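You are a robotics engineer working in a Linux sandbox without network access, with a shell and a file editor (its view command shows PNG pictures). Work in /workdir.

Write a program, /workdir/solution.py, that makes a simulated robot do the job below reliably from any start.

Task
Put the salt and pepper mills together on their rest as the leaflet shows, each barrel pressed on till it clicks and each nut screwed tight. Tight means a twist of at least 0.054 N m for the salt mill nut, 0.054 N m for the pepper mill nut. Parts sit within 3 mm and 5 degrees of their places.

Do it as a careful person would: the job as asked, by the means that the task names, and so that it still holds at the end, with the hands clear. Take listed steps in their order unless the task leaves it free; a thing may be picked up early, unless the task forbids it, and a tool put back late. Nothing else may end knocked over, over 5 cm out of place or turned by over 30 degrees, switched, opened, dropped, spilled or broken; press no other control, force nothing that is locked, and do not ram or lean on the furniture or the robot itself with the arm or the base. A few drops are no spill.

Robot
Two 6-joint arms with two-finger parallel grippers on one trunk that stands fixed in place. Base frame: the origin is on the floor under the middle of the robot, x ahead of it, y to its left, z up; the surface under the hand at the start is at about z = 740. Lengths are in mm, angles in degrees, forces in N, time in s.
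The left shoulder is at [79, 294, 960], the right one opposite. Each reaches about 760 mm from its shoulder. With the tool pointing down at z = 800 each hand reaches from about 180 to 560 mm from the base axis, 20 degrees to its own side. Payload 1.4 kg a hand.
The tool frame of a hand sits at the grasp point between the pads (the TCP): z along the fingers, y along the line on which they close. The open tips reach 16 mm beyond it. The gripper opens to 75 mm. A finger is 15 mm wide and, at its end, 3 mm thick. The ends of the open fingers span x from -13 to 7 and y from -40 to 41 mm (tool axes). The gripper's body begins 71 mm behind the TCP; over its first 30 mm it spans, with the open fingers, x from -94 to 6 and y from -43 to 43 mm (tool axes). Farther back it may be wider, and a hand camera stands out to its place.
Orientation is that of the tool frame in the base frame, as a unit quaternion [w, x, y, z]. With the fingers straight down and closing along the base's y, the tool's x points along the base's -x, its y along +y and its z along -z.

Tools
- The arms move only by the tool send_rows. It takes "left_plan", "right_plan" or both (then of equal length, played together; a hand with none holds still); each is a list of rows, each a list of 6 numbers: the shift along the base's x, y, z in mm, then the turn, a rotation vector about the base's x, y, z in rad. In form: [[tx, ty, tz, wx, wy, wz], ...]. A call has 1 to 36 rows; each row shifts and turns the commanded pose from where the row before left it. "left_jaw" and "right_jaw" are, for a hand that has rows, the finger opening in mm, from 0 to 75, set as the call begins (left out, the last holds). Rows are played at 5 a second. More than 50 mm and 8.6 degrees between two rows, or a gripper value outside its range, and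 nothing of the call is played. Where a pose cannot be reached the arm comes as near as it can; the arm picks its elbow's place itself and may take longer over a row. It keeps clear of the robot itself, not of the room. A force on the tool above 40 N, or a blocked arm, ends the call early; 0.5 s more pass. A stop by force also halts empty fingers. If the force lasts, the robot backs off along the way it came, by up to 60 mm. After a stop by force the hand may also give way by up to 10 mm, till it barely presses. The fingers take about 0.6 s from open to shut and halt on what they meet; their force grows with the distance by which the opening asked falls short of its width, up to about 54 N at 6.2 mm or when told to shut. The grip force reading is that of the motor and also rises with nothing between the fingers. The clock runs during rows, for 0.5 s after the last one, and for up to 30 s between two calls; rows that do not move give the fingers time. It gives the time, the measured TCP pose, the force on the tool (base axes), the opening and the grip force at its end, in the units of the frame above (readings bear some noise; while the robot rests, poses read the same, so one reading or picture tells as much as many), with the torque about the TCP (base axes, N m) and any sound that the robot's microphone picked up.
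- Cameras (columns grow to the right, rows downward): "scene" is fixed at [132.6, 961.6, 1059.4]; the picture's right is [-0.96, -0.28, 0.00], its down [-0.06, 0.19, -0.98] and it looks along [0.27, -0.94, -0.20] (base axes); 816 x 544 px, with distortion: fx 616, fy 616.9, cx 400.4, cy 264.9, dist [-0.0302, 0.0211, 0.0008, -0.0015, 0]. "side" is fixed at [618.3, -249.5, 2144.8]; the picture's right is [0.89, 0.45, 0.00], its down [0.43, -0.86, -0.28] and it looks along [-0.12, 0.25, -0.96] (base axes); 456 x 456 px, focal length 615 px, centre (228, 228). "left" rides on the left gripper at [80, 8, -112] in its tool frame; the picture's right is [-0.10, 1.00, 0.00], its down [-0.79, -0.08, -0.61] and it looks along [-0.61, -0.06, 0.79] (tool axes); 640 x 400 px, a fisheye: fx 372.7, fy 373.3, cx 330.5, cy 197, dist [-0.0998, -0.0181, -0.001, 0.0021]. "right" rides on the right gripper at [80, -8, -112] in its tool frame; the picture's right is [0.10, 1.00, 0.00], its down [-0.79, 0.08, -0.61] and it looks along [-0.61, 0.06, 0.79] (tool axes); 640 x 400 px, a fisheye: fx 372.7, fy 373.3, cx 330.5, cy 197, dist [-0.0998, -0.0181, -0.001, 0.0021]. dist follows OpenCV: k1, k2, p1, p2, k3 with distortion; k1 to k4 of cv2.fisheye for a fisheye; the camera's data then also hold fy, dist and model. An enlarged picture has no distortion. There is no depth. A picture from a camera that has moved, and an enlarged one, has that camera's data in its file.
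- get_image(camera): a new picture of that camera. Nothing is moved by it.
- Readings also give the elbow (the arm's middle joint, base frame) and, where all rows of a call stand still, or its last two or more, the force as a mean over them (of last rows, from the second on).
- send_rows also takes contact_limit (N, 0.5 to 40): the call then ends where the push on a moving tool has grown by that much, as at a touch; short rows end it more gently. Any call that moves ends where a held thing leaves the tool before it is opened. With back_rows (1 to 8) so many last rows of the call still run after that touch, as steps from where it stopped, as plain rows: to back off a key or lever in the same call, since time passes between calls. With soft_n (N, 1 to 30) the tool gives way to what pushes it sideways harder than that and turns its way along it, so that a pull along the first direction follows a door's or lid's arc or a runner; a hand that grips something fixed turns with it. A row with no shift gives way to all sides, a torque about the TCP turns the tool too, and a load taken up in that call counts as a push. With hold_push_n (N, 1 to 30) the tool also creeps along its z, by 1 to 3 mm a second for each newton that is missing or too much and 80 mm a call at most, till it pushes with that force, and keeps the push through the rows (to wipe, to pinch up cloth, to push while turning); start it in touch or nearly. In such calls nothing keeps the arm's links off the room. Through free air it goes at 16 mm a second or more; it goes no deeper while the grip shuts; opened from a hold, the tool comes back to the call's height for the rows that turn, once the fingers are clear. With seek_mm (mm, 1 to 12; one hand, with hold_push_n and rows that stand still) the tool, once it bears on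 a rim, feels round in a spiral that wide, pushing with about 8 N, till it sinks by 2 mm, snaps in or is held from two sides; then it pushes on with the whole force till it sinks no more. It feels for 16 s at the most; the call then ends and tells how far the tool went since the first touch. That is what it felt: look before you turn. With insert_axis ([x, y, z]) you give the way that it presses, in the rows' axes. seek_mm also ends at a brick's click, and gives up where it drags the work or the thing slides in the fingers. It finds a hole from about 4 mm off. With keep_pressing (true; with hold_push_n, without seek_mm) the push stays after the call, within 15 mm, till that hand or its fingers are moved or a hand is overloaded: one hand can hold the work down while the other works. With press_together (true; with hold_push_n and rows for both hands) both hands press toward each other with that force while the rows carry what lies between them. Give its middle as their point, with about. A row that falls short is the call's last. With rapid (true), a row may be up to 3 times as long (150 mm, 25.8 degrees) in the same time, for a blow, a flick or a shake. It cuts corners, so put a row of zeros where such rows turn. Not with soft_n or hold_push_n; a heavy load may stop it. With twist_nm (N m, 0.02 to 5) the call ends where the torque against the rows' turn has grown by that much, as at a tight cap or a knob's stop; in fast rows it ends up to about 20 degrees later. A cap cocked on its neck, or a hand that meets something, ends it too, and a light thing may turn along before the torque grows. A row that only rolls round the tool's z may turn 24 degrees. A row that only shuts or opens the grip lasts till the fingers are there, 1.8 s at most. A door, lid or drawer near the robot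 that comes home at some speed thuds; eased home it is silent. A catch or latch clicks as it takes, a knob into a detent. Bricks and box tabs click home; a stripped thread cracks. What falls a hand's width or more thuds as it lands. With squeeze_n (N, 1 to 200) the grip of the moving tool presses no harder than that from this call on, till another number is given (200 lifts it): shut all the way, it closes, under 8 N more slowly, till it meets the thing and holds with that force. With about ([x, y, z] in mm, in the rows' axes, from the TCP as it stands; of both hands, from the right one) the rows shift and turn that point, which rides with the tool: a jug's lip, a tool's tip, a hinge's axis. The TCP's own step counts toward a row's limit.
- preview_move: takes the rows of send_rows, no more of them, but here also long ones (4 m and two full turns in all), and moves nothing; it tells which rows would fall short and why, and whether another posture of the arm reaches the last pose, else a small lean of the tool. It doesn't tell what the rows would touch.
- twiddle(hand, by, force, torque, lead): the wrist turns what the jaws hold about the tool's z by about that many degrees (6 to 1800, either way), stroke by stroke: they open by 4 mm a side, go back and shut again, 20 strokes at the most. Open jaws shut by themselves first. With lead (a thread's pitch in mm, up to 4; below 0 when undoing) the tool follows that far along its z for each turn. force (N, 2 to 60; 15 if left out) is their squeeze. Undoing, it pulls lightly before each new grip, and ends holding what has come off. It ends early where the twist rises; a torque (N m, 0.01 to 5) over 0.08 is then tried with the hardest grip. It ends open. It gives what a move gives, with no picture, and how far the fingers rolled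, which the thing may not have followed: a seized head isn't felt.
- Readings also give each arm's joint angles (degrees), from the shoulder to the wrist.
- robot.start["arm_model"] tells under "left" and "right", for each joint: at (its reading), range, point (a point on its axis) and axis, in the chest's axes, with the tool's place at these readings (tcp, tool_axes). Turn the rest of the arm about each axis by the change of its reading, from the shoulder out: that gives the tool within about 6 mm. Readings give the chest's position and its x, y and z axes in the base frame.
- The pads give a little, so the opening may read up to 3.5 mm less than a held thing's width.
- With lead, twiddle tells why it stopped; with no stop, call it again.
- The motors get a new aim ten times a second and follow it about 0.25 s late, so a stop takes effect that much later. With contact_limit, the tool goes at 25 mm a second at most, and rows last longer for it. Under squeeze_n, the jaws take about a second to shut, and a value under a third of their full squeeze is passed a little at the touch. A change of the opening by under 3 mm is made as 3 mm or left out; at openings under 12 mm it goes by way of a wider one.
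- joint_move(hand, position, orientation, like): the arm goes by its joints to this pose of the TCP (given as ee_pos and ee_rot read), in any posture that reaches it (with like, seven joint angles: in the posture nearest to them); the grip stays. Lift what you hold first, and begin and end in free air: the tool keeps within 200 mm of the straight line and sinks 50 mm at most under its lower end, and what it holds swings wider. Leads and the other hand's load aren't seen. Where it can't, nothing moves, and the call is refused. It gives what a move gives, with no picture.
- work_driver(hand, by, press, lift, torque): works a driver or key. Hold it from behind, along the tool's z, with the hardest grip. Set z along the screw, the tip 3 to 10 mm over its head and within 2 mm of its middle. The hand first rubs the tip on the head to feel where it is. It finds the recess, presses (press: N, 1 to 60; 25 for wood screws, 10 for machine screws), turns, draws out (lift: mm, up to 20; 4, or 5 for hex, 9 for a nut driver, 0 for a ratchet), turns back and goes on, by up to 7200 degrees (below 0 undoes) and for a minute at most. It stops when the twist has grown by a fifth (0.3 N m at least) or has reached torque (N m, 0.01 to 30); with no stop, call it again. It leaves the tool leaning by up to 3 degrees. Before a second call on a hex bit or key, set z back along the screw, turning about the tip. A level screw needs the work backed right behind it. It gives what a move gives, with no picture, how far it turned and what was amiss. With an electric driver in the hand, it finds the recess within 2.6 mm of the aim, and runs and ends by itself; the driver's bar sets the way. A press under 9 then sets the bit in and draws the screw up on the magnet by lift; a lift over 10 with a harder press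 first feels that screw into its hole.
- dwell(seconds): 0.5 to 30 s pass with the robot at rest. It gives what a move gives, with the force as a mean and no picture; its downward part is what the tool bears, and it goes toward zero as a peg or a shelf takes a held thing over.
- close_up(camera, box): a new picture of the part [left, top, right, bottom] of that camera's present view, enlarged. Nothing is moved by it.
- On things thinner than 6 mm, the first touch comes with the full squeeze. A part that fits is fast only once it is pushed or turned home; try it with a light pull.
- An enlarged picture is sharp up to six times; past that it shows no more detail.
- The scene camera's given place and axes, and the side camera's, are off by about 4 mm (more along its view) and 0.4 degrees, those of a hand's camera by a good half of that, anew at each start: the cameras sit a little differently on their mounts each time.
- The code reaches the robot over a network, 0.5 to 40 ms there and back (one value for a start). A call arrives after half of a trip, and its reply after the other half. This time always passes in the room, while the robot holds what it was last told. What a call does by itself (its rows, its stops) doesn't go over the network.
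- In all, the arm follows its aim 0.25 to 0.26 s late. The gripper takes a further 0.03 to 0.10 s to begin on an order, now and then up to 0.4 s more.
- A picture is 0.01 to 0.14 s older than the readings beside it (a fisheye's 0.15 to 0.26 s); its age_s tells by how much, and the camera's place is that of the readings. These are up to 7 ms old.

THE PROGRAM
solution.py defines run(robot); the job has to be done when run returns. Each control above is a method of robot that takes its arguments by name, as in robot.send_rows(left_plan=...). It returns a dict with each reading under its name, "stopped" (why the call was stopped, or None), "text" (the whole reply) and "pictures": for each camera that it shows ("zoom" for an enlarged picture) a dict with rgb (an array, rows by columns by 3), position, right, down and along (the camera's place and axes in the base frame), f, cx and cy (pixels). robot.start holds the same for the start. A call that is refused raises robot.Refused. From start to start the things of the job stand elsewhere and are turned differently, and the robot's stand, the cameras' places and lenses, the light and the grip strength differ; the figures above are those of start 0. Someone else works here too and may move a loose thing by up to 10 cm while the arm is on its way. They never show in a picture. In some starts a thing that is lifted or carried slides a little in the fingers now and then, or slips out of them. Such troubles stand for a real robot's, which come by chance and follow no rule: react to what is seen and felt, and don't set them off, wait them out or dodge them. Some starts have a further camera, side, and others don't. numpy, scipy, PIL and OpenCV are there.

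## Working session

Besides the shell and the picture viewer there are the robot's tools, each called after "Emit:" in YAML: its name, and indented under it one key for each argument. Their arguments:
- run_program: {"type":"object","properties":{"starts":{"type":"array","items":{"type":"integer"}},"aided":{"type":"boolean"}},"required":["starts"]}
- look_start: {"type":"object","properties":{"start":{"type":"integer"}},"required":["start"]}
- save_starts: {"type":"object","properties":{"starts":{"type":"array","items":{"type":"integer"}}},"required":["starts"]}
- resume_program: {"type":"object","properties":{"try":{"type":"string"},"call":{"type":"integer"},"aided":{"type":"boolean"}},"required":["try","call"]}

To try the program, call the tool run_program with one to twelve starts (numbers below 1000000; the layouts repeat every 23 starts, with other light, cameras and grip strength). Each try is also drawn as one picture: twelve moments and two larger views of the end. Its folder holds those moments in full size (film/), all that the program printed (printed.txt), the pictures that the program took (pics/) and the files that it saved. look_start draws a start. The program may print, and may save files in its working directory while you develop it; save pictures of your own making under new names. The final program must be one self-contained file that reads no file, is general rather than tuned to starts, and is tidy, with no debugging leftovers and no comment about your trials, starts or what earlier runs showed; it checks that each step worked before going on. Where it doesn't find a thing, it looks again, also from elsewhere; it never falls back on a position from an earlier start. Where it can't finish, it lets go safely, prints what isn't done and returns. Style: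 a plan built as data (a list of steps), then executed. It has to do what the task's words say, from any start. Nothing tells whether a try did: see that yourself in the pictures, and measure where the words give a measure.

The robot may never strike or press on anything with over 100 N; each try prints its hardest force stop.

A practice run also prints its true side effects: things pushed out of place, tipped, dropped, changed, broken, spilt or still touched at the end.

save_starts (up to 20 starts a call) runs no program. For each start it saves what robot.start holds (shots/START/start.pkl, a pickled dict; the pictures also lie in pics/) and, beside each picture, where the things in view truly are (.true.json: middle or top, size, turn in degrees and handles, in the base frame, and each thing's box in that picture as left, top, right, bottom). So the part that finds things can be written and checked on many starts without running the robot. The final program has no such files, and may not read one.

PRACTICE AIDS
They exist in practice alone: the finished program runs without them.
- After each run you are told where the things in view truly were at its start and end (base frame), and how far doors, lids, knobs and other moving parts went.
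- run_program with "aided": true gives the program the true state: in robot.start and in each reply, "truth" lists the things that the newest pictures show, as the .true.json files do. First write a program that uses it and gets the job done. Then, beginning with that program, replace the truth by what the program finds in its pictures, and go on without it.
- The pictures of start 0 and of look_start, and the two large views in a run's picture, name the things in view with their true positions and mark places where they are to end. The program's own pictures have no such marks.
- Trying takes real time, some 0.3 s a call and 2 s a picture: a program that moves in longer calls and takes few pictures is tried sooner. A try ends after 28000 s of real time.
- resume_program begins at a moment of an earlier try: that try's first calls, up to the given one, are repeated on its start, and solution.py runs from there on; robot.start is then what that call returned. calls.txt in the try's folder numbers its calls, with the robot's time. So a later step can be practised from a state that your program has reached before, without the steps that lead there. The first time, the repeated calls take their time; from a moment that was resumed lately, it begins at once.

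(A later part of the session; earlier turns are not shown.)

```bash
cd /workdir; cat m/a_geometry.py m/b_shapes.py
```

```text
"""Put the salt and pepper mills together on their rest.

The hand cameras find the parts by fitting edge models to enlarged pictures. The same fits calibrate
the soft arms as they work. The job is a list of steps; each is planned, done and then checked by eye.
Lengths are in mm, forces in N and angles in rad unless a name says otherwise.
"""
import itertools
import re
from collections import namedtuple

import cv2
import numpy as np
from scipy.linalg import block_diag
from scipy.ndimage import gaussian_filter1d
from scipy.spatial import ConvexHull, cKDTree
from scipy.spatial.distance import cdist
from scipy.spatial.transform import Rotation

DEG = np.pi / 180
TABLE = 740.0
UP = np.array([0.0, 0.0, 1.0])


class Trouble(Exception):
    """A move or a check did not come out as planned."""


class Hopeless(Exception):
    """Trying again would not help."""


# ---------------------------------------------------------------- rigid motions

def unit(v):
    return v / (np.linalg.norm(v, axis=-1, keepdims=True) + 1e-12)


def wrap(angle, period=2 * np.pi):
    return (angle + period / 2) % period - period / 2


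def spin(axis, angle):
    """Poses that turn about a coordinate axis, one for each angle."""
    angle = np.asarray(angle, float)
    i, j = (axis + 1) % 3, (axis + 2) % 3
    out = np.zeros(angle.shape + (4, 4))
    out[..., axis, axis] = out[..., 3, 3] = 1
    out[..., i, i] = out[..., j, j] = np.cos(angle)
    out[..., j, i] = np.sin(angle)
    out[..., i, j] = -np.sin(angle)
    return out


def shift(x=0.0, y=0.0, z=0.0):
    """Poses that shift, one for each set of distances."""
    x, y, z = np.broadcast_arrays(x, y, z)
    out = np.zeros(x.shape + (4, 4)) + np.eye(4)
    out[..., 0, 3], out[..., 1, 3], out[..., 2, 3] = x, y, z
    return out


def pose(position, rotation):
    out = np.eye(4)
    out[:3, :3], out[:3, 3] = rotation, position
    return out


def inverse(T):
    out = np.array(T)
    out[..., :3, :3] = np.swapaxes(T[..., :3, :3], -1, -2)
    out[..., :3, 3] = -np.einsum('...ji,...j->...i', T[..., :3, :3], T[..., :3, 3])
    return out


def carry(T, points):
    """The points as moved by each pose."""
    return points @ np.swapaxes(T[..., :3, :3], -1, -2) + T[..., None, :3, 3]


def from_twist(x):
    return pose(x[:3], cv2.Rodrigues(np.array(x[3:], float))[0])


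def to_twist(T):
    return np.r_[T[:3, 3], Rotation.from_matrix(T[:3, :3]).as_rotvec()]


def adjoint(T):
    """Takes a small twist from the frame T to the frame that T is given in."""
    out = np.zeros((6, 6))
    out[:3, :3] = out[3:, 3:] = T[:3, :3]
    out[:3, 3:] = np.cross(T[:3, 3], T[:3, :3].T).T
    return out


def between(A, B, part):
    """The pose that lies this part of the way from A to B."""
    return A @ from_twist(to_twist(inverse(A) @ B) * part)


def aligned(T, axis):
    """T, turned about its origin by the least angle that puts its z along the axis."""
    turn = np.cross(T[:3, 2], axis)
    turn = unit(turn) * np.arctan2(np.linalg.norm(turn), T[:3, 2] @ axis)
    return pose(T[:3, 3], cv2.Rodrigues(turn)[0] @ T[:3, :3])


def swung(centre, angle):
    """The motions that turn things about the upright line through the centre, one for each angle."""
    return shift(*centre) @ spin(2, angle) @ shift(*-centre)


def tilt(T):
    return np.arccos(np.clip(T[2, 2], -1, 1))


def heading(T):
    return np.arctan2(T[1, 0], T[0, 0])


def tool_turn(yaw, pitch):
    """The tool pointing down, then leant by pitch toward the direction yaw."""
    return spin(2, yaw) @ spin(1, np.pi - pitch)


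# ---------------------------------------------------------------- the arms' build

SIDES = {'left': -1, 'right': 1}
JOINT_LOW = np.array([-148, -88, 2, -88, 2, -118]) * DEG
JOINT_HIGH = np.array([173, 118, 175, 88, 178, 118]) * DEG
STIFFNESS = np.array([80, 80, 80, 11, 10, 10]) * 1000.0
UPPER_ARM, FOREARM, WRIST, HAND = 264.0, np.array([-60.0, 0, 245]), 74.0, np.array([44.0, 0, 166.5])
MASSES = (0, 1.47, 1.0, 0.47, 0.4, 0.6)


def shoulder(side):
    return np.array([60.0, -300.0 * SIDES[side], 960.0])


def links(side, q):
    """The frames of the six joints and of the tool, for each set of joint angles."""
    m = SIDES[side]
    frames = [shift(*shoulder(side)) @ spin(2, m * q[..., 0])]
    frames.append(frames[-1] @ shift(x=20) @ spin(1, q[..., 1]))
    frames.append(frames[-1] @ shift(z=UPPER_ARM) @ spin(1, q[..., 2]))
    frames.append(frames[-1] @ shift(*FOREARM) @ spin(1, q[..., 3]))
    frames.append(frames[-1] @ shift(z=WRIST) @ spin(0, m * (q[..., 4] - np.pi / 2)))
    frames.append(frames[-1] @ spin(2, m * q[..., 5]))
    frames.append(frames[-1] @ shift(*HAND))
    return frames


def forward(side, q):
    return links(side, q)[-1]


def joint_twists(side, q):
    """One column for each joint: the twist, in base axes about the origin, that a turn of it gives."""
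    m = SIDES[side]
    frames = links(side, q)
    axes = np.array([s * F[:3, k] for F, k, s in zip(frames, (2, 1, 1, 1, 0, 2), (m, 1, 1, 1, m, m))])
    return np.r_[np.cross([F[:3, 3] for F in frames[:6]], axes).T, axes.T]


def jacobian(side, q):
    """One column for each joint: the shift of the TCP and the turn of the tool, in base axes."""
    return adjoint(shift(*-forward(side, q)[:3, 3])) @ joint_twists(side, q)


def gravity_torques(side, q):
    at = [F[:3, 3] for F in links(side, q)]
    centres = [at[0], (at[1] + at[2]) / 2, (at[2] + at[3]) / 2, 0.3 * at[3] + 0.7 * at[4], at[4],
               carry(forward(side, q), np.array([[-38.0, 0, -100]]))[0]]
    twists = joint_twists(side, q)
    rise = twists[2] + np.cross(twists[3:].T[None], np.array(centres)[:, None])[..., 2]
    return -9.81e-3 * (np.tril(rise) * np.array(MASSES)[:, None]).sum(0)


def joints_for(side, T):
    """Joint angles for each tool pose, and the room that they leave: below 0 it is out of reach."""
    m = SIDES[side]
    wrist = T[..., :3, 3] - T[..., :3, :3] @ HAND - shoulder(side)
    swing = np.arctan2(wrist[..., 1], wrist[..., 0])
    L = spin(2, -swing) @ T
    nod = np.arctan2(L[..., 0, 2], L[..., 2, 2]) % (2 * np.pi)
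    out = np.hypot(wrist[..., 0], wrist[..., 1]) - 20 - WRIST * np.sin(nod)
    high = wrist[..., 2] - WRIST * np.cos(nod)
    length = np.linalg.norm(FOREARM)
    cosine = (out ** 2 + high ** 2 - UPPER_ARM ** 2 - length ** 2) / (2 * UPPER_ARM * length)
    bend = np.arccos(np.clip(cosine, -1, 1))
    q2 = np.arctan2(out, high) - np.arctan2(length * np.sin(bend), UPPER_ARM + length * np.cos(bend))
    q3 = bend + np.arctan2(-FOREARM[0], FOREARM[2])
    q = np.stack([m * swing, q2, q3, nod - q2 - q3, np.pi / 2 - m * np.arcsin(np.clip(L[..., 1, 2], -1, 1)),
                  m * np.arctan2(L[..., 1, 0], L[..., 1, 1])], -1)
    room = np.minimum(q - JOINT_LOW, JOINT_HIGH - q).min(-1)
    return q, np.minimum(room, np.where(cosine < 1, 0.6 * (bend - 6 * DEG), -1))
from a_geometry import *


# ---------------------------------------------------------------- shapes of the things

Edges = namedtuple('Edges', 'points tangents')


def pick_edges(edges, chosen):
    return Edges(edges.points[chosen], edges.tangents[chosen])


def join_edges(parts):
    return Edges(*(np.concatenate(field) for field in zip(*parts)))


def moved_edges(T, edges):
    return Edges(carry(T, edges.points), edges.tangents @ np.swapaxes(T[..., :3, :3], -1, -2))


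def polyline(corners, step=1.0):
    """Edge samples along straight lines from corner to corner."""
    parts = []
    for a, b in itertools.pairwise(np.array(corners, float)):
        count = max(1, round(np.linalg.norm(b - a) / step))
        parts.append(Edges(a + (b - a) * ((np.arange(count) + 0.5) / count)[:, None], np.tile(unit(b - a), (count, 1))))
    return join_edges(parts)


def arc(centre, radius, step, start=0.0, sweep=2 * np.pi):
    count = max(3, round(radius * sweep / step))
    a = start + sweep * (np.arange(count) + 0.5) / count
    return Edges(centre + radius * np.c_[np.cos(a), np.sin(a), 0 * a], np.c_[-np.sin(a), np.cos(a), 0 * a])


def grid(*axes):
    return np.stack(np.meshgrid(*axes, indexing='ij'), -1).reshape(-1, len(axes))


def box_corners(low, high):
    return grid(*zip(low, high)).astype(float)


def box_edges(low, high, eye, step=1.0):
    """The edges of a box that border on a face turned to the eye."""
    parts = []
    for a, b in itertools.combinations(box_corners(low, high), 2):
        shared = a == b
        if shared.sum() == 2 and (shared & np.where(a == low, eye < a, eye > a)).any():
            parts.append(polyline([a, b], step))
    return join_edges(parts)


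def evened(edges, eye, centre, step):
    """One sample at the most for each small cell of the view from the eye."""
    cells = np.round(unit(edges.points - eye) * np.linalg.norm(eye - centre) / step) @ [1, 4e3, 16e6]
    return pick_edges(edges, np.sort(np.unique(cells, return_index=True)[1]))


class Hull:
    """The convex hull of some corners."""

    def __init__(self, corners):
        self.corners = np.array(corners, float)
        self.planes = np.unique(np.round(ConvexHull(corners).equations, 4), axis=0)

    def distance(self, points):
        return (points @ self.planes[:, :3].T + self.planes[:, 3]).max(-1)

    def hides(self, eye, points, grow=-0.1):
        slope = (points - eye) @ self.planes[:, :3].T
        slope[np.abs(slope) < 1e-9] = 1e-9
        cut = (grow - self.planes[:, :3] @ eye - self.planes[:, 3]) / slope
        return np.where(slope < 0, cut, 0).max(1) < np.where(slope > 0, cut, 1).min(1).clip(None, 1)


class Block(Hull):
    """A box with the lines that mark it out in a picture; they repeat every period round its z."""
    round = False
    key_period = None

    def __init__(self, low, high, lines, period):
        super().__init__(box_corners(low, high))
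        self.lines, self.period = join_edges(lines), period
        self.centre, self.restings = self.corners.mean(0), [np.eye(4)]
        self.skin = grid(*(np.linspace(a, b, round((b - a) / 10) + 1) for a, b in zip(low[:2], high[:2])), high[2:])

    def edges(self, eye, key=None):
        return self.lines


class Lathe:
    """A turned part, given by its section as (radius, height) corners, counter-clockwise.

    A keyed part also has features that repeat every key_period round its axis; key(eye) gives their edges.
    The bands (radius, bottom, top) are the cylinders that the hand has to keep clear of.
    """
    round = True

    def __init__(self, section, key=None, key_period=None, bands=None):
        self.section = np.array(section, float)
        self.key, self.key_period = key, key_period
        self.radius, self.height = self.section.max(0)
        self.bands = bands or [(self.radius, 0, self.height)]
        self.corners = box_corners((-self.radius, -self.radius, 0), (self.radius, self.radius, self.height))
        self.centre = self.corners.mean(0)
        self.sides = np.roll(self.section, -1, 0) - self.section
        self.normals = unit(self.sides[:, ::-1] * [1, -1])
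        self.sharp = (self.normals * np.roll(self.normals, 1, 0)).sum(1) < 0.85
        self.step = min(1.3, self.radius / 12)
        self.side_of, self.part_of = self._spread(np.linalg.norm(self.sides, axis=1) / self.step)
        self.corner_of, turn = self._spread(self.section[:, 0] * 2 * np.pi / self.step)
        self.angle_of = 2 * np.pi * turn
        self.solid = np.zeros((int(self.height * 10) + 21, int(self.radius * 10) + 11), np.uint8)
        cv2.fillPoly(self.solid, [np.round((self.section + [0, 1]) * 10).astype(np.int32)], 1)
        self.solid = cv2.erode(self.solid, np.ones((3, 3), np.uint8))
        self.skin = np.concatenate([arc((0, 0, z), radius, 9).points for radius, bottom, top in self.bands
                                    for z in np.linspace(bottom, top, int((top - bottom) / 9) + 2)])
        self.restings = self._restings()

    def _restings(self):
        """The ways in which it can lie on a level top, upright first."""
        heights, radii = np.nonzero(self.solid)
        balance = np.array([0, np.average(heights, weights=radii) / 10 - 1])
        hull, poses = ConvexHull(np.r_[self.section, self.section * [-1, 1]]), []
        for (a, b), (out, up, offset) in zip(hull.points[hull.simplices], hull.equations):
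            if out > -1e-6 and (balance - a) @ (b - a) > 0 > (balance - b) @ (b - a):
                poses.append(shift(z=-offset) @ spin(1, np.arctan2(abs(out), -up)))
        return [shift(x=-carry(T, self.centre[None])[0, 0]) @ T for T in sorted(poses, key=tilt)]

    @staticmethod
    def _spread(counts):
        counts = np.ceil(counts).astype(int)
        return np.repeat(np.arange(len(counts)), counts), np.concatenate([(np.arange(n) + 0.5) / max(n, 1) for n in counts])

    def hides(self, eye, points):
        ray = unit(eye - points)
        a = np.maximum((ray[:, :2] ** 2).sum(1), 1e-6)
        b = (ray[:, :2] * points[:, :2]).sum(1) / a
        half = np.sqrt(np.maximum(b ** 2 - ((points[:, :2] ** 2).sum(1) - self.radius ** 2) / a, 0))
        ends = np.sort((np.array([0, self.height]) - points[:, 2:]) / (ray[:, 2:] + 1e-9), axis=1)
        first, last = np.maximum(np.maximum(-b - half, ends[:, 0]), 0.5), np.minimum(-b + half, ends[:, 1])
        X = points[:, None] + ray[:, None] * (first[:, None] + (last - first)[:, None] * np.linspace(0, 1, 24) ** 1.5)[..., None]
        rows = np.clip(X[..., 2] * 10 + 10.5, 0, self.solid.shape[0] - 1).astype(int)
        columns = np.minimum(np.hypot(X[..., 0], X[..., 1]) * 10 + 0.5, self.solid.shape[1] - 1).astype(int)
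        return (last > first) & self.solid[rows, columns].any(1)

    def turned_edges(self, eye):
        """The outline and the creases of the turned body, hidden or not."""
        out, bearing = np.hypot(eye[0], eye[1]), np.arctan2(eye[1], eye[0])
        at = self.section[self.side_of] + self.sides[self.side_of] * self.part_of[:, None]
        normal = self.normals[self.side_of]
        cosine = (at[:, 0] * normal[:, 0] - normal[:, 1] * (eye[2] - at[:, 1])) / (normal[:, 0] * out + 1e-9)
        grazed = (np.abs(cosine) < 1) & (normal[:, 0] > 0)
        along = unit(self.sides[self.side_of[grazed]])
        parts = []
        for sign in (1, -1):
            a = bearing + sign * np.arccos(cosine[grazed])
            parts.append(Edges(*(np.c_[v[:, 0] * np.cos(a), v[:, 0] * np.sin(a), v[:, 1]] for v in (at[grazed], along))))
        at = self.section[self.corner_of]
        to_eye = np.c_[out * np.cos(self.angle_of - bearing) - at[:, 0], eye[2] - at[:, 1]]
        after, before = ((to_eye * self.normals[self.corner_of - k]).sum(1) > 0 for k in (0, 1))
        shown = (after != before) | (self.sharp[self.corner_of] & after)
        at, a = at[shown], self.angle_of[shown]
        parts.append(Edges(np.c_[at[:, 0] * np.cos(a), at[:, 0] * np.sin(a), at[:, 1]], np.c_[-np.sin(a), np.cos(a), 0 * a]))
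        return join_edges(parts)

    def edges(self, eye, key=None):
        edges = self.turned_edges(eye)
        return evened(pick_edges(edges, ~self.hides(eye, edges.points)), eye, self.centre, self.step)

    def key_edges(self, eye, angle):
        turns = spin(2, angle + np.arange(0, 2 * np.pi - 0.01, self.key_period))
        return join_edges([moved_edges(T, self.key(self, eye @ T[:3, :3])) for T in turns])

    def distance(self, points):
        out, best = np.hypot(points[..., 0], points[..., 1]), np.inf
        for radius, bottom, top in self.bands:
            a, b = out - radius, np.maximum(bottom - points[..., 2], points[..., 2] - top)
            best = np.minimum(best, np.hypot(np.maximum(a, 0), np.maximum(b, 0)) + np.minimum(np.maximum(a, b), 0))
        return best


class Shaft(Lathe):
    """The shaft: turned at both ends, with a square bar between them."""

    def edges(self, eye, key=None):
        edges = super().edges(eye)
        if key is None:
            return edges
        z = edges.points[:, 2]
        return join_edges([pick_edges(edges, (z < BAR_BOTTOM - 0.1) | (z > BAR_TOP + 0.1)), self.key_edges(eye, key)])


def slot_edges(shape, eye):
    """The walls of a slot in the foot's spigot, and the side of the bridge below it."""
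    parts = [polyline([(BRIDGE, -10, BRIDGE_TOP), (BRIDGE, 10, BRIDGE_TOP)], 1.0)]
    for y in (-SLOT / 2, SLOT / 2):
        parts.append(polyline([(18, y, 28), (21.3, y, 28)], 0.4))
        if eye[1] * y < y * y:
            parts.append(polyline([(17, y, 20), (22.3, y, 20)], 0.8))
        for x in (17, 22.3):
            if eye[1] * y < y * y or (eye[0] > x) == (x > 20):
                parts.append(polyline([(x, y, 20), (x, y, 27)], 0.8))
    edges = join_edges(parts)
    return pick_edges(edges, ~shape.hides(eye, edges.points + 6 * unit(eye - edges.points)))


def lug_edges(shape, eye):
    edges = box_edges((16.9, -LUG / 2, LUG_BOTTOM), (LUG_OUT, LUG / 2, LUG_TOP), eye, 0.5)
    return pick_edges(edges, ~shape.hides(eye, edges.points))


def square_hole_edges(shape, eye):
    return polyline([(SQUARE / 2, -SQUARE / 2, 36), (SQUARE / 2, SQUARE / 2, 36)], 0.4)


def bar_edges(shape, eye):
    a = BAR / 2
    edges = join_edges([polyline([(a, a, BAR_BOTTOM), (a, a, BAR_TOP)], 1.1), polyline([(a, -a, BAR_TOP), (a, a, BAR_TOP)], 1.1)])
    return pick_edges(edges, np.full(len(edges.points), eye[0] > a or eye[1] > a))


def rounded_rectangle(a, b, z, radius):
    lines = []
    for k, (x, y) in enumerate(((1, 1), (-1, 1), (-1, -1), (1, -1))):
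        lines.append(arc((x * (a - radius), y * (b - radius), z), radius, 2.0, k * np.pi / 2, np.pi / 2))
        ends = [(x * a, radius - b, z), (x * a, b - radius, z)] if x == y else [(radius - a, y * b, z), (a - radius, y * b, z)]
        lines.append(polyline(ends, 2.0))
    return lines


def rest_lines():
    """The rest's outline, its two recesses and the dot beside each."""
    circles = [arc((x + dx, y, 20), radius, 2.0) for x in (-50, 50) for dx, y, radius in ((0, 9.5, 28.15), (-28, -36, 8))]
    return rounded_rectangle(100, 52, 20, 12.4) + circles


def finger_lines():
    """The outline of the open fingertips as the hand's camera sees it."""
    corners = (((5.2, 37.5, 12.7), (-6.6, 37.5, 11.7), (-27.1, 37.5, -15.7)),
               ((5.55, 40.23, 13.5), (5.9, 41.83, 3.3), (6.5, 44.37, -13.7)), ((5.2, 37.7, 12.7), (5.2, 38.9, 12.7)))
    return [polyline(np.array(line) * (1, sign, 1), step) for sign in (-1, 1) for line, step in zip(corners, (1, 1, 0.2))]


SLOT, LUG, LUG_BOTTOM, LUG_TOP, LUG_OUT, SQUARE = 6.8, 5.8, 5.2, 11.3, 21.5, 6.4
BRIDGE, BRIDGE_TOP, BAR, BAR_BOTTOM, BAR_TOP = 8.6, 4.0, 5.85, 25.5, 138.0
SHAPES = {
    'rest': Block((-100, -52, 0), (100, 52, 20), rest_lines(), 2 * np.pi),
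    'holder': Block((-62, -26, 0), (62, 26, 18), rounded_rectangle(62, 26, 18, 5), np.pi),
    'fingers': Block((-28, -45, -16), (7, 45, 16), finger_lines(), 2 * np.pi),
    'foot': Lathe([(3.2, 0), (26.2, 0), (27, 0.8), (27, 20), (22.5, 20), (22.5, 27), (21.5, 28), (18.25, 28), (17.25, 27),
                   (17.25, 16), (13, 16), (13, 4), (4.3, 4), (3.2, 3)], slot_edges, np.pi, [(27, 0, 20), (22.5, 20, 28)]),
    'shaft': Shaft([(0, 0), (2.2, 0), (3, 0.8), (3, 3.6), (11.4, 3.6), (11.4, 8), (6.35, BAR_BOTTOM), (3.6, BAR_BOTTOM), (3.6, BAR_TOP),
                    (2.4, BAR_TOP), (2.4, 149.3), (1.7, 150), (0, 150)], bar_edges, np.pi / 2, [(11.4, 4, 26), (4.2, 0, 150)]),
    'ring': Lathe([(13, 0), (16.2, 0), (17, 0.8), (17, 22), (10.5, 22), (10.5, 14), (12.3, 0.8)], lug_edges, np.pi,
                  [(17, 0, 22), (LUG_OUT, LUG_BOTTOM, LUG_TOP)]),
    'sleeve': Lathe([(5.5, 0), (7.5, 0), (7.5, 22), (5.5, 22), (4.5, 21), (4.5, 1)]),
    'barrel': Lathe([(23.8, 0), (27, 0), (27, 12), (25.8, 20), (24, 28), (22.9, 36), (22.2, 44), (22.05, 52), (22.5, 60),
                     (23.4, 68), (24.8, 76), (25.5, 81), (25, 84), (16, 84), (16, 60), (17.3, 10), (23.8, 10)],
                    bands=[(27, 0, 24), (24, 24, 72), (25.5, 72, 84)]),
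    'collar': Lathe([(6, 0), (14.2, 0), (15, 0.8), (15, 7), (21, 7), (21, 10), (12, 10), (12, 18), (11, 19), (4.5, 19),
                     (4.5, 1.5)], bands=[(21, 0, 10), (12, 10, 19)]),
    'head': Lathe([(0, 0), (24, 0), (25.2, 3), (25.7, 7), (25.9, 12), (26, 17), (25.35, 22), (23.9, 26), (21.55, 29),
                   (18.8, 32), (11, 34.7), (6, 35.7), (0, 36)], square_hole_edges, np.pi / 2),
    'nut': Lathe([(0, 0), (7.3, 0), (7.3, 3), (9.8, 5), (9.8, 15), (7, 18), (0, 18)]),
}

# How each part is handled. seat: its height over the floor of the recess. entries: the heights above the seat
# at which it enters another thing closely. slides: the height at which it may be let go. grips: the heights on the part
# at which it is taken from its top and from its bottom. width: its width there.
Handling = namedtuple('Handling', 'seat entries slides grips width')
PARTS = {
    'foot': Handling(0, [(7, 'rest')], 3, (17.5, 6), 54),
    'shaft': Handling(0.7, [(12, 'foot')], 2.5, (72, 72), 6),
    'ring': Handling(16, [(12, 'foot')], 4.3, (20.5, 2), 34),
    'sleeve': Handling(27.5, [(124, 'shaft')], 13, (15, 7), 15),
    'barrel': Handling(20, [(8, 'foot')], 9.5, (46, 46), 46),
    'collar': Handling(97, [(54, 'shaft'), (7, 'barrel')], 3.5, (20, -1.5), 28),
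    'head': Handling(107, [(44, 'shaft')], 5, (14, 12), 52),
    'nut': Handling(143, [(8, 'shaft')], 9.5, (12, 8), 19.6),
}
HOVER, SHAFT_TIP = 40, 151
```

```bash
cd /workdir; cat m/e_arm.py
```

```text
from d_belief import *


# ---------------------------------------------------------------- one arm: its moves and its pictures

GRIP_POINT = np.array([-1.0, 0, 8])
WIDE_BOX = [180, 0, 480, 300]


def paced(side, corners, pace):
    """Rows of joint angles along a path through the corners; they start and end gently."""
    dense = np.concatenate([np.linspace(a, b, 12, endpoint=False) for a, b in itertools.pairwise(corners)] + [corners[-1:]])
    T = forward(side, dense)
    moves = np.linalg.norm(np.diff(T[:, :3, 3], axis=0), axis=1)
    turns = Rotation.from_matrix(T[1:, :3, :3] @ np.swapaxes(T[:-1, :3, :3], 1, 2)).magnitude()
    along = np.r_[0, np.cumsum(np.maximum(moves, 330 * np.maximum(turns, np.abs(np.diff(dense, axis=0)).max(1))) + 1e-6)]
    count = int(along[-1] / pace) + 3
    speeds = np.minimum(np.minimum(np.arange(1, count + 1), np.arange(count, 0, -1) - 0.4), 3)
    marks = np.cumsum(speeds) / speeds.sum() * along[-1]
    return np.array([np.interp(marks, along, joint) for joint in dense.T]).T


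class Arm:
    """An arm is sent to its aim (joint angles) plus a trim, which makes up for its sag and friction."""

    def __init__(self, robot, belief, side):
        self.robot, self.side, self.reply = robot, side, robot.start
        self.hand = Hand(belief, side, joint_readings(side, robot.start))
        self.aim, self.trim, self.sent = self.hand.q, np.zeros(6), forward(side, self.hand.q)
        self.lens = robot.start['pictures'][side]
        mount = camera_mount(side)
        mount[:3, 3] = carry(inverse(self.sent), self.lens['position'][None])[0]
        self.camera = Frame(belief, self.hand, mount, spread(2.3, 2.3, 2.3, 0.3, 0.3, 0.3))
        self.held, self.jaw, self.parked, self.clicked = None, 75.0, False, False

    @property
    def opening(self):
        return self.reply[f'{self.side}_opening']

    @property
    def wrench(self):
        force = self.reply.get(f'{self.side}_mean force', self.reply[f'{self.side}_force'])
        return np.r_[force, 1000 * np.array(self.reply[f'{self.side}_moment'])]

    def play(self, path, jaw=None, **options):
        """Plays joint angles, one row each, and takes in the readings."""
        if jaw is not None:
            self.jaw = options[f'{self.side}_jaw'] = float(np.clip(jaw, 0, 75))
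        for part in np.array_split(np.array(path), (len(path) + 35) // 36):
            poses = [self.sent, *forward(self.side, part + self.trim)]
            rows = [step_between(a, b).round(6).tolist() for a, b in itertools.pairwise(poses)]
            try:
                self.reply = self.robot.send_rows(**{f'{self.side}_plan': rows}, **options)
            except self.robot.Refused as refusal:
                raise Trouble(f'a move of the {self.side} arm was refused: {refusal}') from refusal
            self.aim, self.sent, self.parked = part[-1], poses[-1], False
            self.clicked |= 'click' in self.reply['text']
            q = joint_readings(self.side, self.reply)
            short = 'out of reach' in self.reply['text'] and np.linalg.norm((forward(self.side, q) - self.sent)[:3, 3]) > 8
            if self.reply['stopped'] or short:
                self.hand.follow([q])
                self.aim, self.sent = q - self.trim, forward(self.side, q)
                raise Trouble(f'the {self.side} arm was stopped: {self.reply["stopped"] or "out of reach"}')
            self.hand.follow(part - part[-1] + q)

    def hold(self, rows, **options):
        self.play([self.aim] * rows, **options)

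    def relax(self):
        """Takes all push off the hand where it is."""
        self.move([self.hand.q], 20, still=0)

    def has(self, part):
        """Whether the fingers are as far apart as they are round this part."""
        width = PARTS[part.kind].width
        return max(width - 8, 2.5) < self.opening < width + 3

    def rebase(self, part=0.8, wanted=None):
        """Trims by a part of the lag behind the aim, or behind the wanted angles; the next move makes up for it."""
        trim = np.clip(self.trim + part * ((self.aim if wanted is None else wanted) - self.hand.q), -2 * DEG, 2 * DEG)
        self.trim, self.aim = trim, self.aim + self.trim - trim

    def joints(self, T, push=None):
        """The joint angles to ask for so that the hand has the pose while it gives the push (a wrench)."""
        q, room = self.hand.readings_for(T)
        if room < 0:
            raise Trouble(f'a pose is beyond the reach of the {self.side} arm')
        return q if push is None else q + jacobian(self.side, q).T @ push / STIFFNESS

    def move(self, corners, pace=32, still=2, **options):
        """Goes through the corners. Pictures are a little late, so the last rows stand still."""
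        self.play([*paced(self.side, np.array([self.aim, *corners]), pace), *[corners[-1]] * still], **options)

    def glide(self, T, pace=12, **options):
        """Moves the hand along a straight line."""
        start = self.hand.pose
        count = int(np.linalg.norm(T[:3, 3] - start[:3, 3]) / 15) + 1
        self.move([self.joints(between(start, T, (k + 1) / count)) for k in range(count)], pace, 1, **options)

    def miss(self, T, point=GRIP_POINT):
        """How far a point of the hand is from where the pose would put it."""
        return (carry(self.hand.pose, point[None]) - carry(T, point[None]))[0]

    def settle(self, T, point=GRIP_POINT, tolerance=1.1):
        """Works the hand onto a pose in free air, against the friction of its joints."""
        for _ in range(5):
            if np.linalg.norm(self.miss(T, point)) < tolerance:
                return
            self.rebase()
            self.play([self.joints(T)])

    def picture(self, points=None):
        """An enlarged picture that holds the points, or a wide one. An outstretched arm is slow to come to rest."""
        if self.hand.q[2] < 36 * DEG:
            self.hold(2)
        box = WIDE_BOX
        if points is not None:
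            seen = carry(inverse(self.camera.pose), points)
            flat = np.clip(seen[:, :2] / np.maximum(seen[:, 2:], 10), (-0.9, -0.6), (0.9, 0.4))
            half = max(0.55 * np.ptp(flat, axis=0).max(), 50 / max(seen[:, 2].mean(), 100), 0.15)
            middle = (flat.min(0) + flat.max(0)) / 2
            middle[1] = max(middle[1], half - 0.62)
            lens = self.lens
            K = np.array([[lens['f'], 0, lens['cx']], [0, lens['fy'], lens['cy']], [0, 0, 1]])
            corners = cv2.fisheye.distortPoints((middle + half * grid([-1, 1], [-1, 1]))[None], K, lens['dist'])[0]
            box = [corners[:2, 0].mean(), corners[::2, 1].mean(), corners[2:, 0].mean(), corners[1::2, 1].mean()]
            box = np.clip(np.round(box), 0, [640, 400] * 2).astype(int).tolist()
        return View(self.robot.close_up(camera=self.side, box=box)['pictures']['zoom'])
```

```bash
cd /workdir; cat m/f_scene.py
```

```text
from e_arm import *


# ---------------------------------------------------------------- the things on the table

TEMPLATES = {kind: Template(shape) for kind, shape in SHAPES.items() if kind != 'fingers'}
TABLE_CELLS = grid(np.arange(180, 840, 10.0), np.arange(-640, 641, 10.0), [TABLE])
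KEY_STEP = 0.5 * DEG
COUNTS = {'holder': 1, **{kind: 2 for kind in PARTS}}
USUAL_RESTINGS = [(kind, SHAPES[kind].restings[kind == 'barrel']) for kind in COUNTS if kind != 'shaft']
LIKELY = {'rest': 0.6, 'holder': 0.62, 'barrel': 0.5}
Sighting = namedtuple('Sighting', 'kind pose support evidence')


def lying(T, shift_mm, turn_deg):
    """The covariance, in its own axes, of a thing that rests on the table in about this pose."""
    level = inverse(T) @ shift(*T[:3, 3])
    turn_deg *= 1 if tilt(T) > 0.1 else 0.5
    return turned(level, spread(shift_mm, shift_mm, 0.2, 0.15, 0.15, turn_deg))


class Thing(Frame):
    """A thing with its pose. Its doubt is how it may have been displaced since it was last seen."""

    def __init__(self, belief):
        super().__init__(belief, None, np.eye(4), np.zeros((6, 6)))
        self.tones = []

    def become(self, kind, parent, local, covariance, doubt):
        self.kind, self.shape, self.doubt = kind, SHAPES[kind], doubt
        self.reset(parent, local, covariance)
        self.votes = np.zeros(round((self.shape.key_period or KEY_STEP) / KEY_STEP))
        self.supports, self.key_felt = [], False

    @property
    def key(self):
        """The angle of its slots, lugs or square in its own axes."""
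        return self.votes.argmax() * KEY_STEP

    def feel_key(self, direction):
        """Takes in that a flat of the thing faces in this direction."""
        x, y, _ = direction @ self.pose[:3, :3]
        self.votes = 1.0 * (np.arange(len(self.votes)) == round(np.arctan2(y, x) / KEY_STEP) % len(self.votes))
        self.key_felt = True

    @property
    def keyed_pose(self):
        return self.pose @ spin(2, self.key)

    @property
    def centre(self):
        return carry(self.pose, self.shape.centre[None])[0]

    @property
    def corners(self):
        return carry(self.pose, self.shape.corners)

    def edges(self, T):
        return self.shape.edges(inverse(T)[:3, 3], self.key if self.votes.any() else None)


class Scene:
    """All things found so far, and the looking that finds and follows them."""

    def __init__(self):
        self.belief = Belief()
        self.things, self.lost, self.decoys, self.spare = [], [], [], Thing(self.belief)
        self.busy = np.full(len(TABLE_CELLS), np.inf)

    def of_kind(self, kind):
        return [thing for thing in self.things if thing.kind == kind]

    def add(self, kind, parent, local, covariance, doubt):
        """A thing of this kind has been found: one that was lost, or else a new one."""
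        thing = next((thing for thing in self.lost if thing.kind == kind), None) or Thing(self.belief)
        if thing in self.lost:
            self.lost.remove(thing)
        thing.become(kind, parent, local, covariance, doubt)
        self.things.append(thing)
        return thing

    def lose(self, thing):
        """The thing is no longer where it was last seen."""
        thing.hang_on(None)
        self.things.remove(thing)
        self.lost.append(thing)

    def unhidden(self, arm, view, thing):
        """A function that keeps those of a thing's edges that neither the hand nor another thing hides."""
        to_camera, mount = inverse(arm.camera.pose), arm.camera.local
        sight = unit(thing.centre - arm.camera.pose[:3, 3])
        others = [(other.shape, inverse(to_camera @ other.pose)) for other in self.things if other is not thing
                  and np.linalg.norm(np.cross(other.centre - thing.centre, sight))
                  < np.linalg.norm(other.shape.corners[-1] - other.shape.centre) + np.linalg.norm(thing.shape.corners[-1] - thing.shape.centre)]

        def keep(T, edges):
            seen = carry(T, edges.points)
            shown = view.holds(view.project(seen))
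            if thing.kind != 'fingers':
                shown &= ~hand_hides(mount[:3, 3], carry(mount, seen), arm.opening, 0.7)
            for shape, back in others:
                if shown.any():
                    shown[shown] = ~shape.hides(back[:3, 3], carry(back, seen[shown]))
            return pick_edges(edges, shown)

        return keep

    def measure(self, arm, view, thing, doubt=0.0, least_shown=0.0):
        """The fit of a thing in the view, or None if too little of it shows."""
        T, H = thing.seen_from(arm.camera)
        if not view.holds(view.project(carry(T, thing.shape.skin))).any():
            return None
        keep, whole = self.unhidden(arm, view, thing), thing.edges(T)
        points = keep(T, whole).points
        if len(points) < max(25, least_shown * len(whole.points)):
            return None
        covariance = H @ self.belief.covariance @ H.T + model_error(T, points) + doubt
        return fit(view, T, covariance, lambda T: keep(T, thing.edges(T)))

    def observe(self, arm, view, thing, least_shown=0.15, doubt=1):
        """Takes in what the view shows of a thing: True if it is there, False if not, None if it cannot tell.

        doubt scales how far from its believed pose the thing is also looked for.
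        """
        found = self.measure(arm, view, thing, 0.0, least_shown)
        if found is None:
            return None
        displaced = self.measure(arm, view, thing, doubt ** 2 * thing.doubt) if doubt else None
        moved = displaced is not None and displaced.support > found.support + (0.07 if found.surprise < 20 else -0.03)
        found = displaced if moved else found
        thing.supports.append(found.support)
        note('observe', arm, view, thing, found, moved)
        if found.support < (0.33 + 0.05 * doubt if moved else 0.28):
            return False
        if moved:
            thing.loosen(doubt ** 2 * thing.doubt)
        softened = np.linalg.inv(np.eye(6) + found.information @ model_error(found.pose, found.points))
        self.belief.update(thing.seen_from(arm.camera)[1], softened @ found.information, softened @ found.pull)
        if thing.shape.key_period and not thing.key_felt:
            self.read_key(arm, view, thing, found.pose)
        return True

    def read_key(self, arm, view, thing, T):
        """Votes on the angle of a thing's key. An edge counts as much as a turn would move it across itself."""
        keep, eye, votes = self.unhidden(arm, view, thing), inverse(T)[:3, 3], np.zeros(len(thing.votes))
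        near, pixels_a_mm = T @ spin(2, np.arange(-6, 6) * KEY_STEP), view.f / T[2, 3]
        for k in range(6, len(votes), 12):
            edges = keep(T, thing.shape.key_edges(eye, k * KEY_STEP))
            if len(edges.points):
                relief, stroke = view.relief(moved_edges(near, edges))
                way = unit(view.project(carry(near @ spin(2, 0.01), edges.points)) - view.project(carry(near, edges.points)))
                weight = np.linalg.norm(stroke, axis=-1) / pixels_a_mm * (1 - (way * unit(stroke)).sum(-1) ** 2)
                votes[k - 6:k + 6] = (relief * weight).sum(1) / (weight.sum(1) + 10)
        votes = gaussian_filter1d(votes, 1.2, mode='wrap') - gaussian_filter1d(votes, 16, mode='wrap')
        thing.votes = 0.7 * thing.votes + np.maximum(votes, 0) * min(1, pixels_a_mm / 6) ** 2
        note('key', view, thing, T, 100 * votes)

    def read_tone(self, arm, view, thing):
        """Notes how pale the thing is beside its surroundings: white and silver are high, the others low."""
        T = inverse(arm.camera.pose) @ thing.pose
        eye, (radius, bottom, top) = inverse(T)[:3, 3], thing.shape.bands[0]
        wall = join_edges([arc((0, 0, bottom + part * (top - bottom)), 0.85 * radius, 1.0, np.arctan2(eye[1], eye[0]) - 1, 2)
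                           for part in (0.4, 0.6, 0.8, 0.95)])
        around = arc((*thing.centre[:2], TABLE), np.ptp(thing.shape.corners[:, 0]) + 5, 2.0)
        tones = []
        for points in (carry(T, wall.points), carry(inverse(arm.camera.pose), around.points)):
            red, green, blue = np.median(sample(view.image, view.project(points)), axis=0)
            tones.append(np.log(green) - 6 * (red - blue) / (red + blue))
        thing.tones.append(tones[0] - tones[1])

    def look(self, arm, *things, frame=None, doubt=1):
        """Takes a close picture of the things and takes it in; tells for each whether it is there."""
        view = arm.picture(np.concatenate([thing.corners for thing in things]) if frame is None else frame)
        for rest in set(self.of_kind('rest')) - set(things):
            self.observe(arm, view, rest, doubt=min(doubt, 1))
        return [self.observe(arm, view, thing, doubt=doubt) for thing in things]

    def see_fingers(self, arm):
        """Places the camera on its hand by where it sees the open fingers."""
        self.spare.become('fingers', arm.hand, np.eye(4), spread(0.1, 0.1, 0.1, 0.05, 0.05, 0.05), 0.0)
        return self.observe(arm, arm.picture(self.spare.corners), self.spare)

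    def sightings(self, arm, view, restings, near=None):
        """What the view seems to show besides the known things, best first."""
        camera, mount, found = arm.camera.pose, arm.camera.local, []
        cells = grid(*(np.arange(4.0, size, 8) for size in view.size[::-1]))[:, ::-1]
        open_view = ~hand_hides(mount[:3, 3], carry(mount, 300 * view.rays(cells)), arm.opening, 3).reshape(view.size[1] // 8, -1)
        low, high = (TABLE_CELLS[0], TABLE_CELLS[-1]) if near is None else (near - 30, near + 30)

        def spots(step):
            places = grid(np.arange(low[0], high[0], step), np.arange(low[1], high[1], step), [TABLE + 10])
            seen = carry(inverse(camera), places)
            pixels = view.project(seen)
            shown = view.holds(pixels, 10) & (seen[:, 2] < 600)
            columns, rows = (pixels[shown] // 8).astype(int).T
            return places[shown][open_view[rows, columns], :2]

        for kind, resting in restings:
            for score, T in detect(view, camera, open_view, TEMPLATES[kind], resting, spots, 5 if near is None else 2):
                self.spare.become(kind, None, T, lying(T, 1.5, 2), 0.0)
                if score > 0.33 and not self.explained(self.spare.centre, camera[:3, 3]):
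                    good = self.measure(arm, view, self.spare, 0.0, 0.65)
                    if good and good.support > 0.36:
                        length = np.sqrt(len(good.points) * getattr(self.spare.shape, 'step', 2.0))
                        found.append(Sighting(kind, camera @ good.pose, good.support, (good.support - 0.25) * length))
        return sorted(found, key=lambda sighting: -sighting.evidence)

    def explained(self, point, eye):
        """Whether a known thing is at the point or in front of it."""
        ray = point + unit(eye - point) * np.arange(0, 200, 4.0)[:, None]
        return any(thing.shape.distance(carry(inverse(thing.pose), ray)).min() < 2 for thing in self.things + self.decoys)

    def scan(self, arm, restings, least=0.0):
        """Looks from where the arm is for things that lie in one of these ways, and adds those that fit at least so well."""
        view, kinds = arm.picture(), {kind for kind, _ in restings}
        rivals = restings + [usual for usual in USUAL_RESTINGS if usual[0] not in kinds and 'rest' not in kinds]
        for thing in sorted(self.things, key=lambda thing: -len(thing.shape.skin)):
            self.observe(arm, view, thing, 0.6)
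        self.map_table(arm, view)
        tried = []
        for hint in self.sightings(arm, view, restings):
            shape = SHAPES[hint.kind]
            centre = carry(hint.pose, shape.centre[None])[0]
            if hint.support < LIKELY.get(hint.kind, 0.42) or self.explained(centre, arm.camera.pose[:3, 3]) \
                    or any(np.linalg.norm(centre - other) < 15 for other in tried):
                continue
            tried.append(centre)
            close = arm.picture(carry(hint.pose, shape.corners))
            best = self.sightings(arm, close, rivals, centre)
            note('inspect', hint, best, close)
            if best and best[0].kind in kinds and best[0].support > max(least, LIKELY.get(best[0].kind, 0.42)):
                T = self.laid(best[0].kind, best[0].pose)
                thing = self.add(best[0].kind, None, T, lying(T, 6, 3), lying(T, 8, 6))
                self.observe(arm, close, thing)
                if thing.shape.round and not thing.tones:
                    self.read_tone(arm, close, thing)
                elif thing.kind == 'holder':
                    self.find_shafts(arm, thing)
                if least:
                    return

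    @staticmethod
    def laid(kind, T):
        """The pose nearest to T in which a thing of this kind rests on the table."""
        shape = SHAPES[kind]
        resting = min(shape.restings, key=lambda R: abs(tilt(R) - tilt(T)))
        centre = carry(T, shape.centre[None])[0]
        bearing = np.arctan2(T[1, 2], T[0, 2]) if abs(resting[2, 2]) < 0.999 else heading(T @ inverse(resting))
        level = shift(centre[0], centre[1], TABLE) @ spin(2, bearing) @ resting
        return level @ spin(2, heading(inverse(level) @ T))

    def find_shafts(self, arm, holder):
        """Looks into both sockets of the holder."""
        self.things = [thing for thing in self.things if thing.parent is not holder]
        for x in (-32, 32):
            shaft = self.add('shaft', holder, shift(x, 0, 13), spread(0.5, 0.5, 0.3, 1, 1, 0), spread(1, 1, 1, 2, 2, 0))
            view = arm.picture(shaft.corners)
            self.observe(arm, view, shaft)
            self.read_tone(arm, view, shaft)
        for shaft in sorted(self.of_kind('shaft'), key=lambda shaft: np.inf if shaft.parent is not holder else sum(shaft.supports))[:-2]:
            self.things.remove(shaft)

    def map_table(self, arm, view):
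        """Keeps, for each cell of the table, the least contrast that any view showed round it."""
        seen, mount = carry(inverse(arm.camera.pose), TABLE_CELLS), arm.camera.local
        pixels = view.project(seen)
        shown = view.holds(pixels, 12) & (seen[:, 2] < 600) & ~hand_hides(mount[:3, 3], carry(mount, seen), arm.opening, 6)
        contrast = cv2.dilate(cv2.blur(view.contrast, (3, 3)), np.ones((21, 21), np.uint8))
        columns, rows = pixels[shown].astype(int).T
        self.busy[shown] = np.minimum(self.busy[shown], contrast[rows, columns])
```

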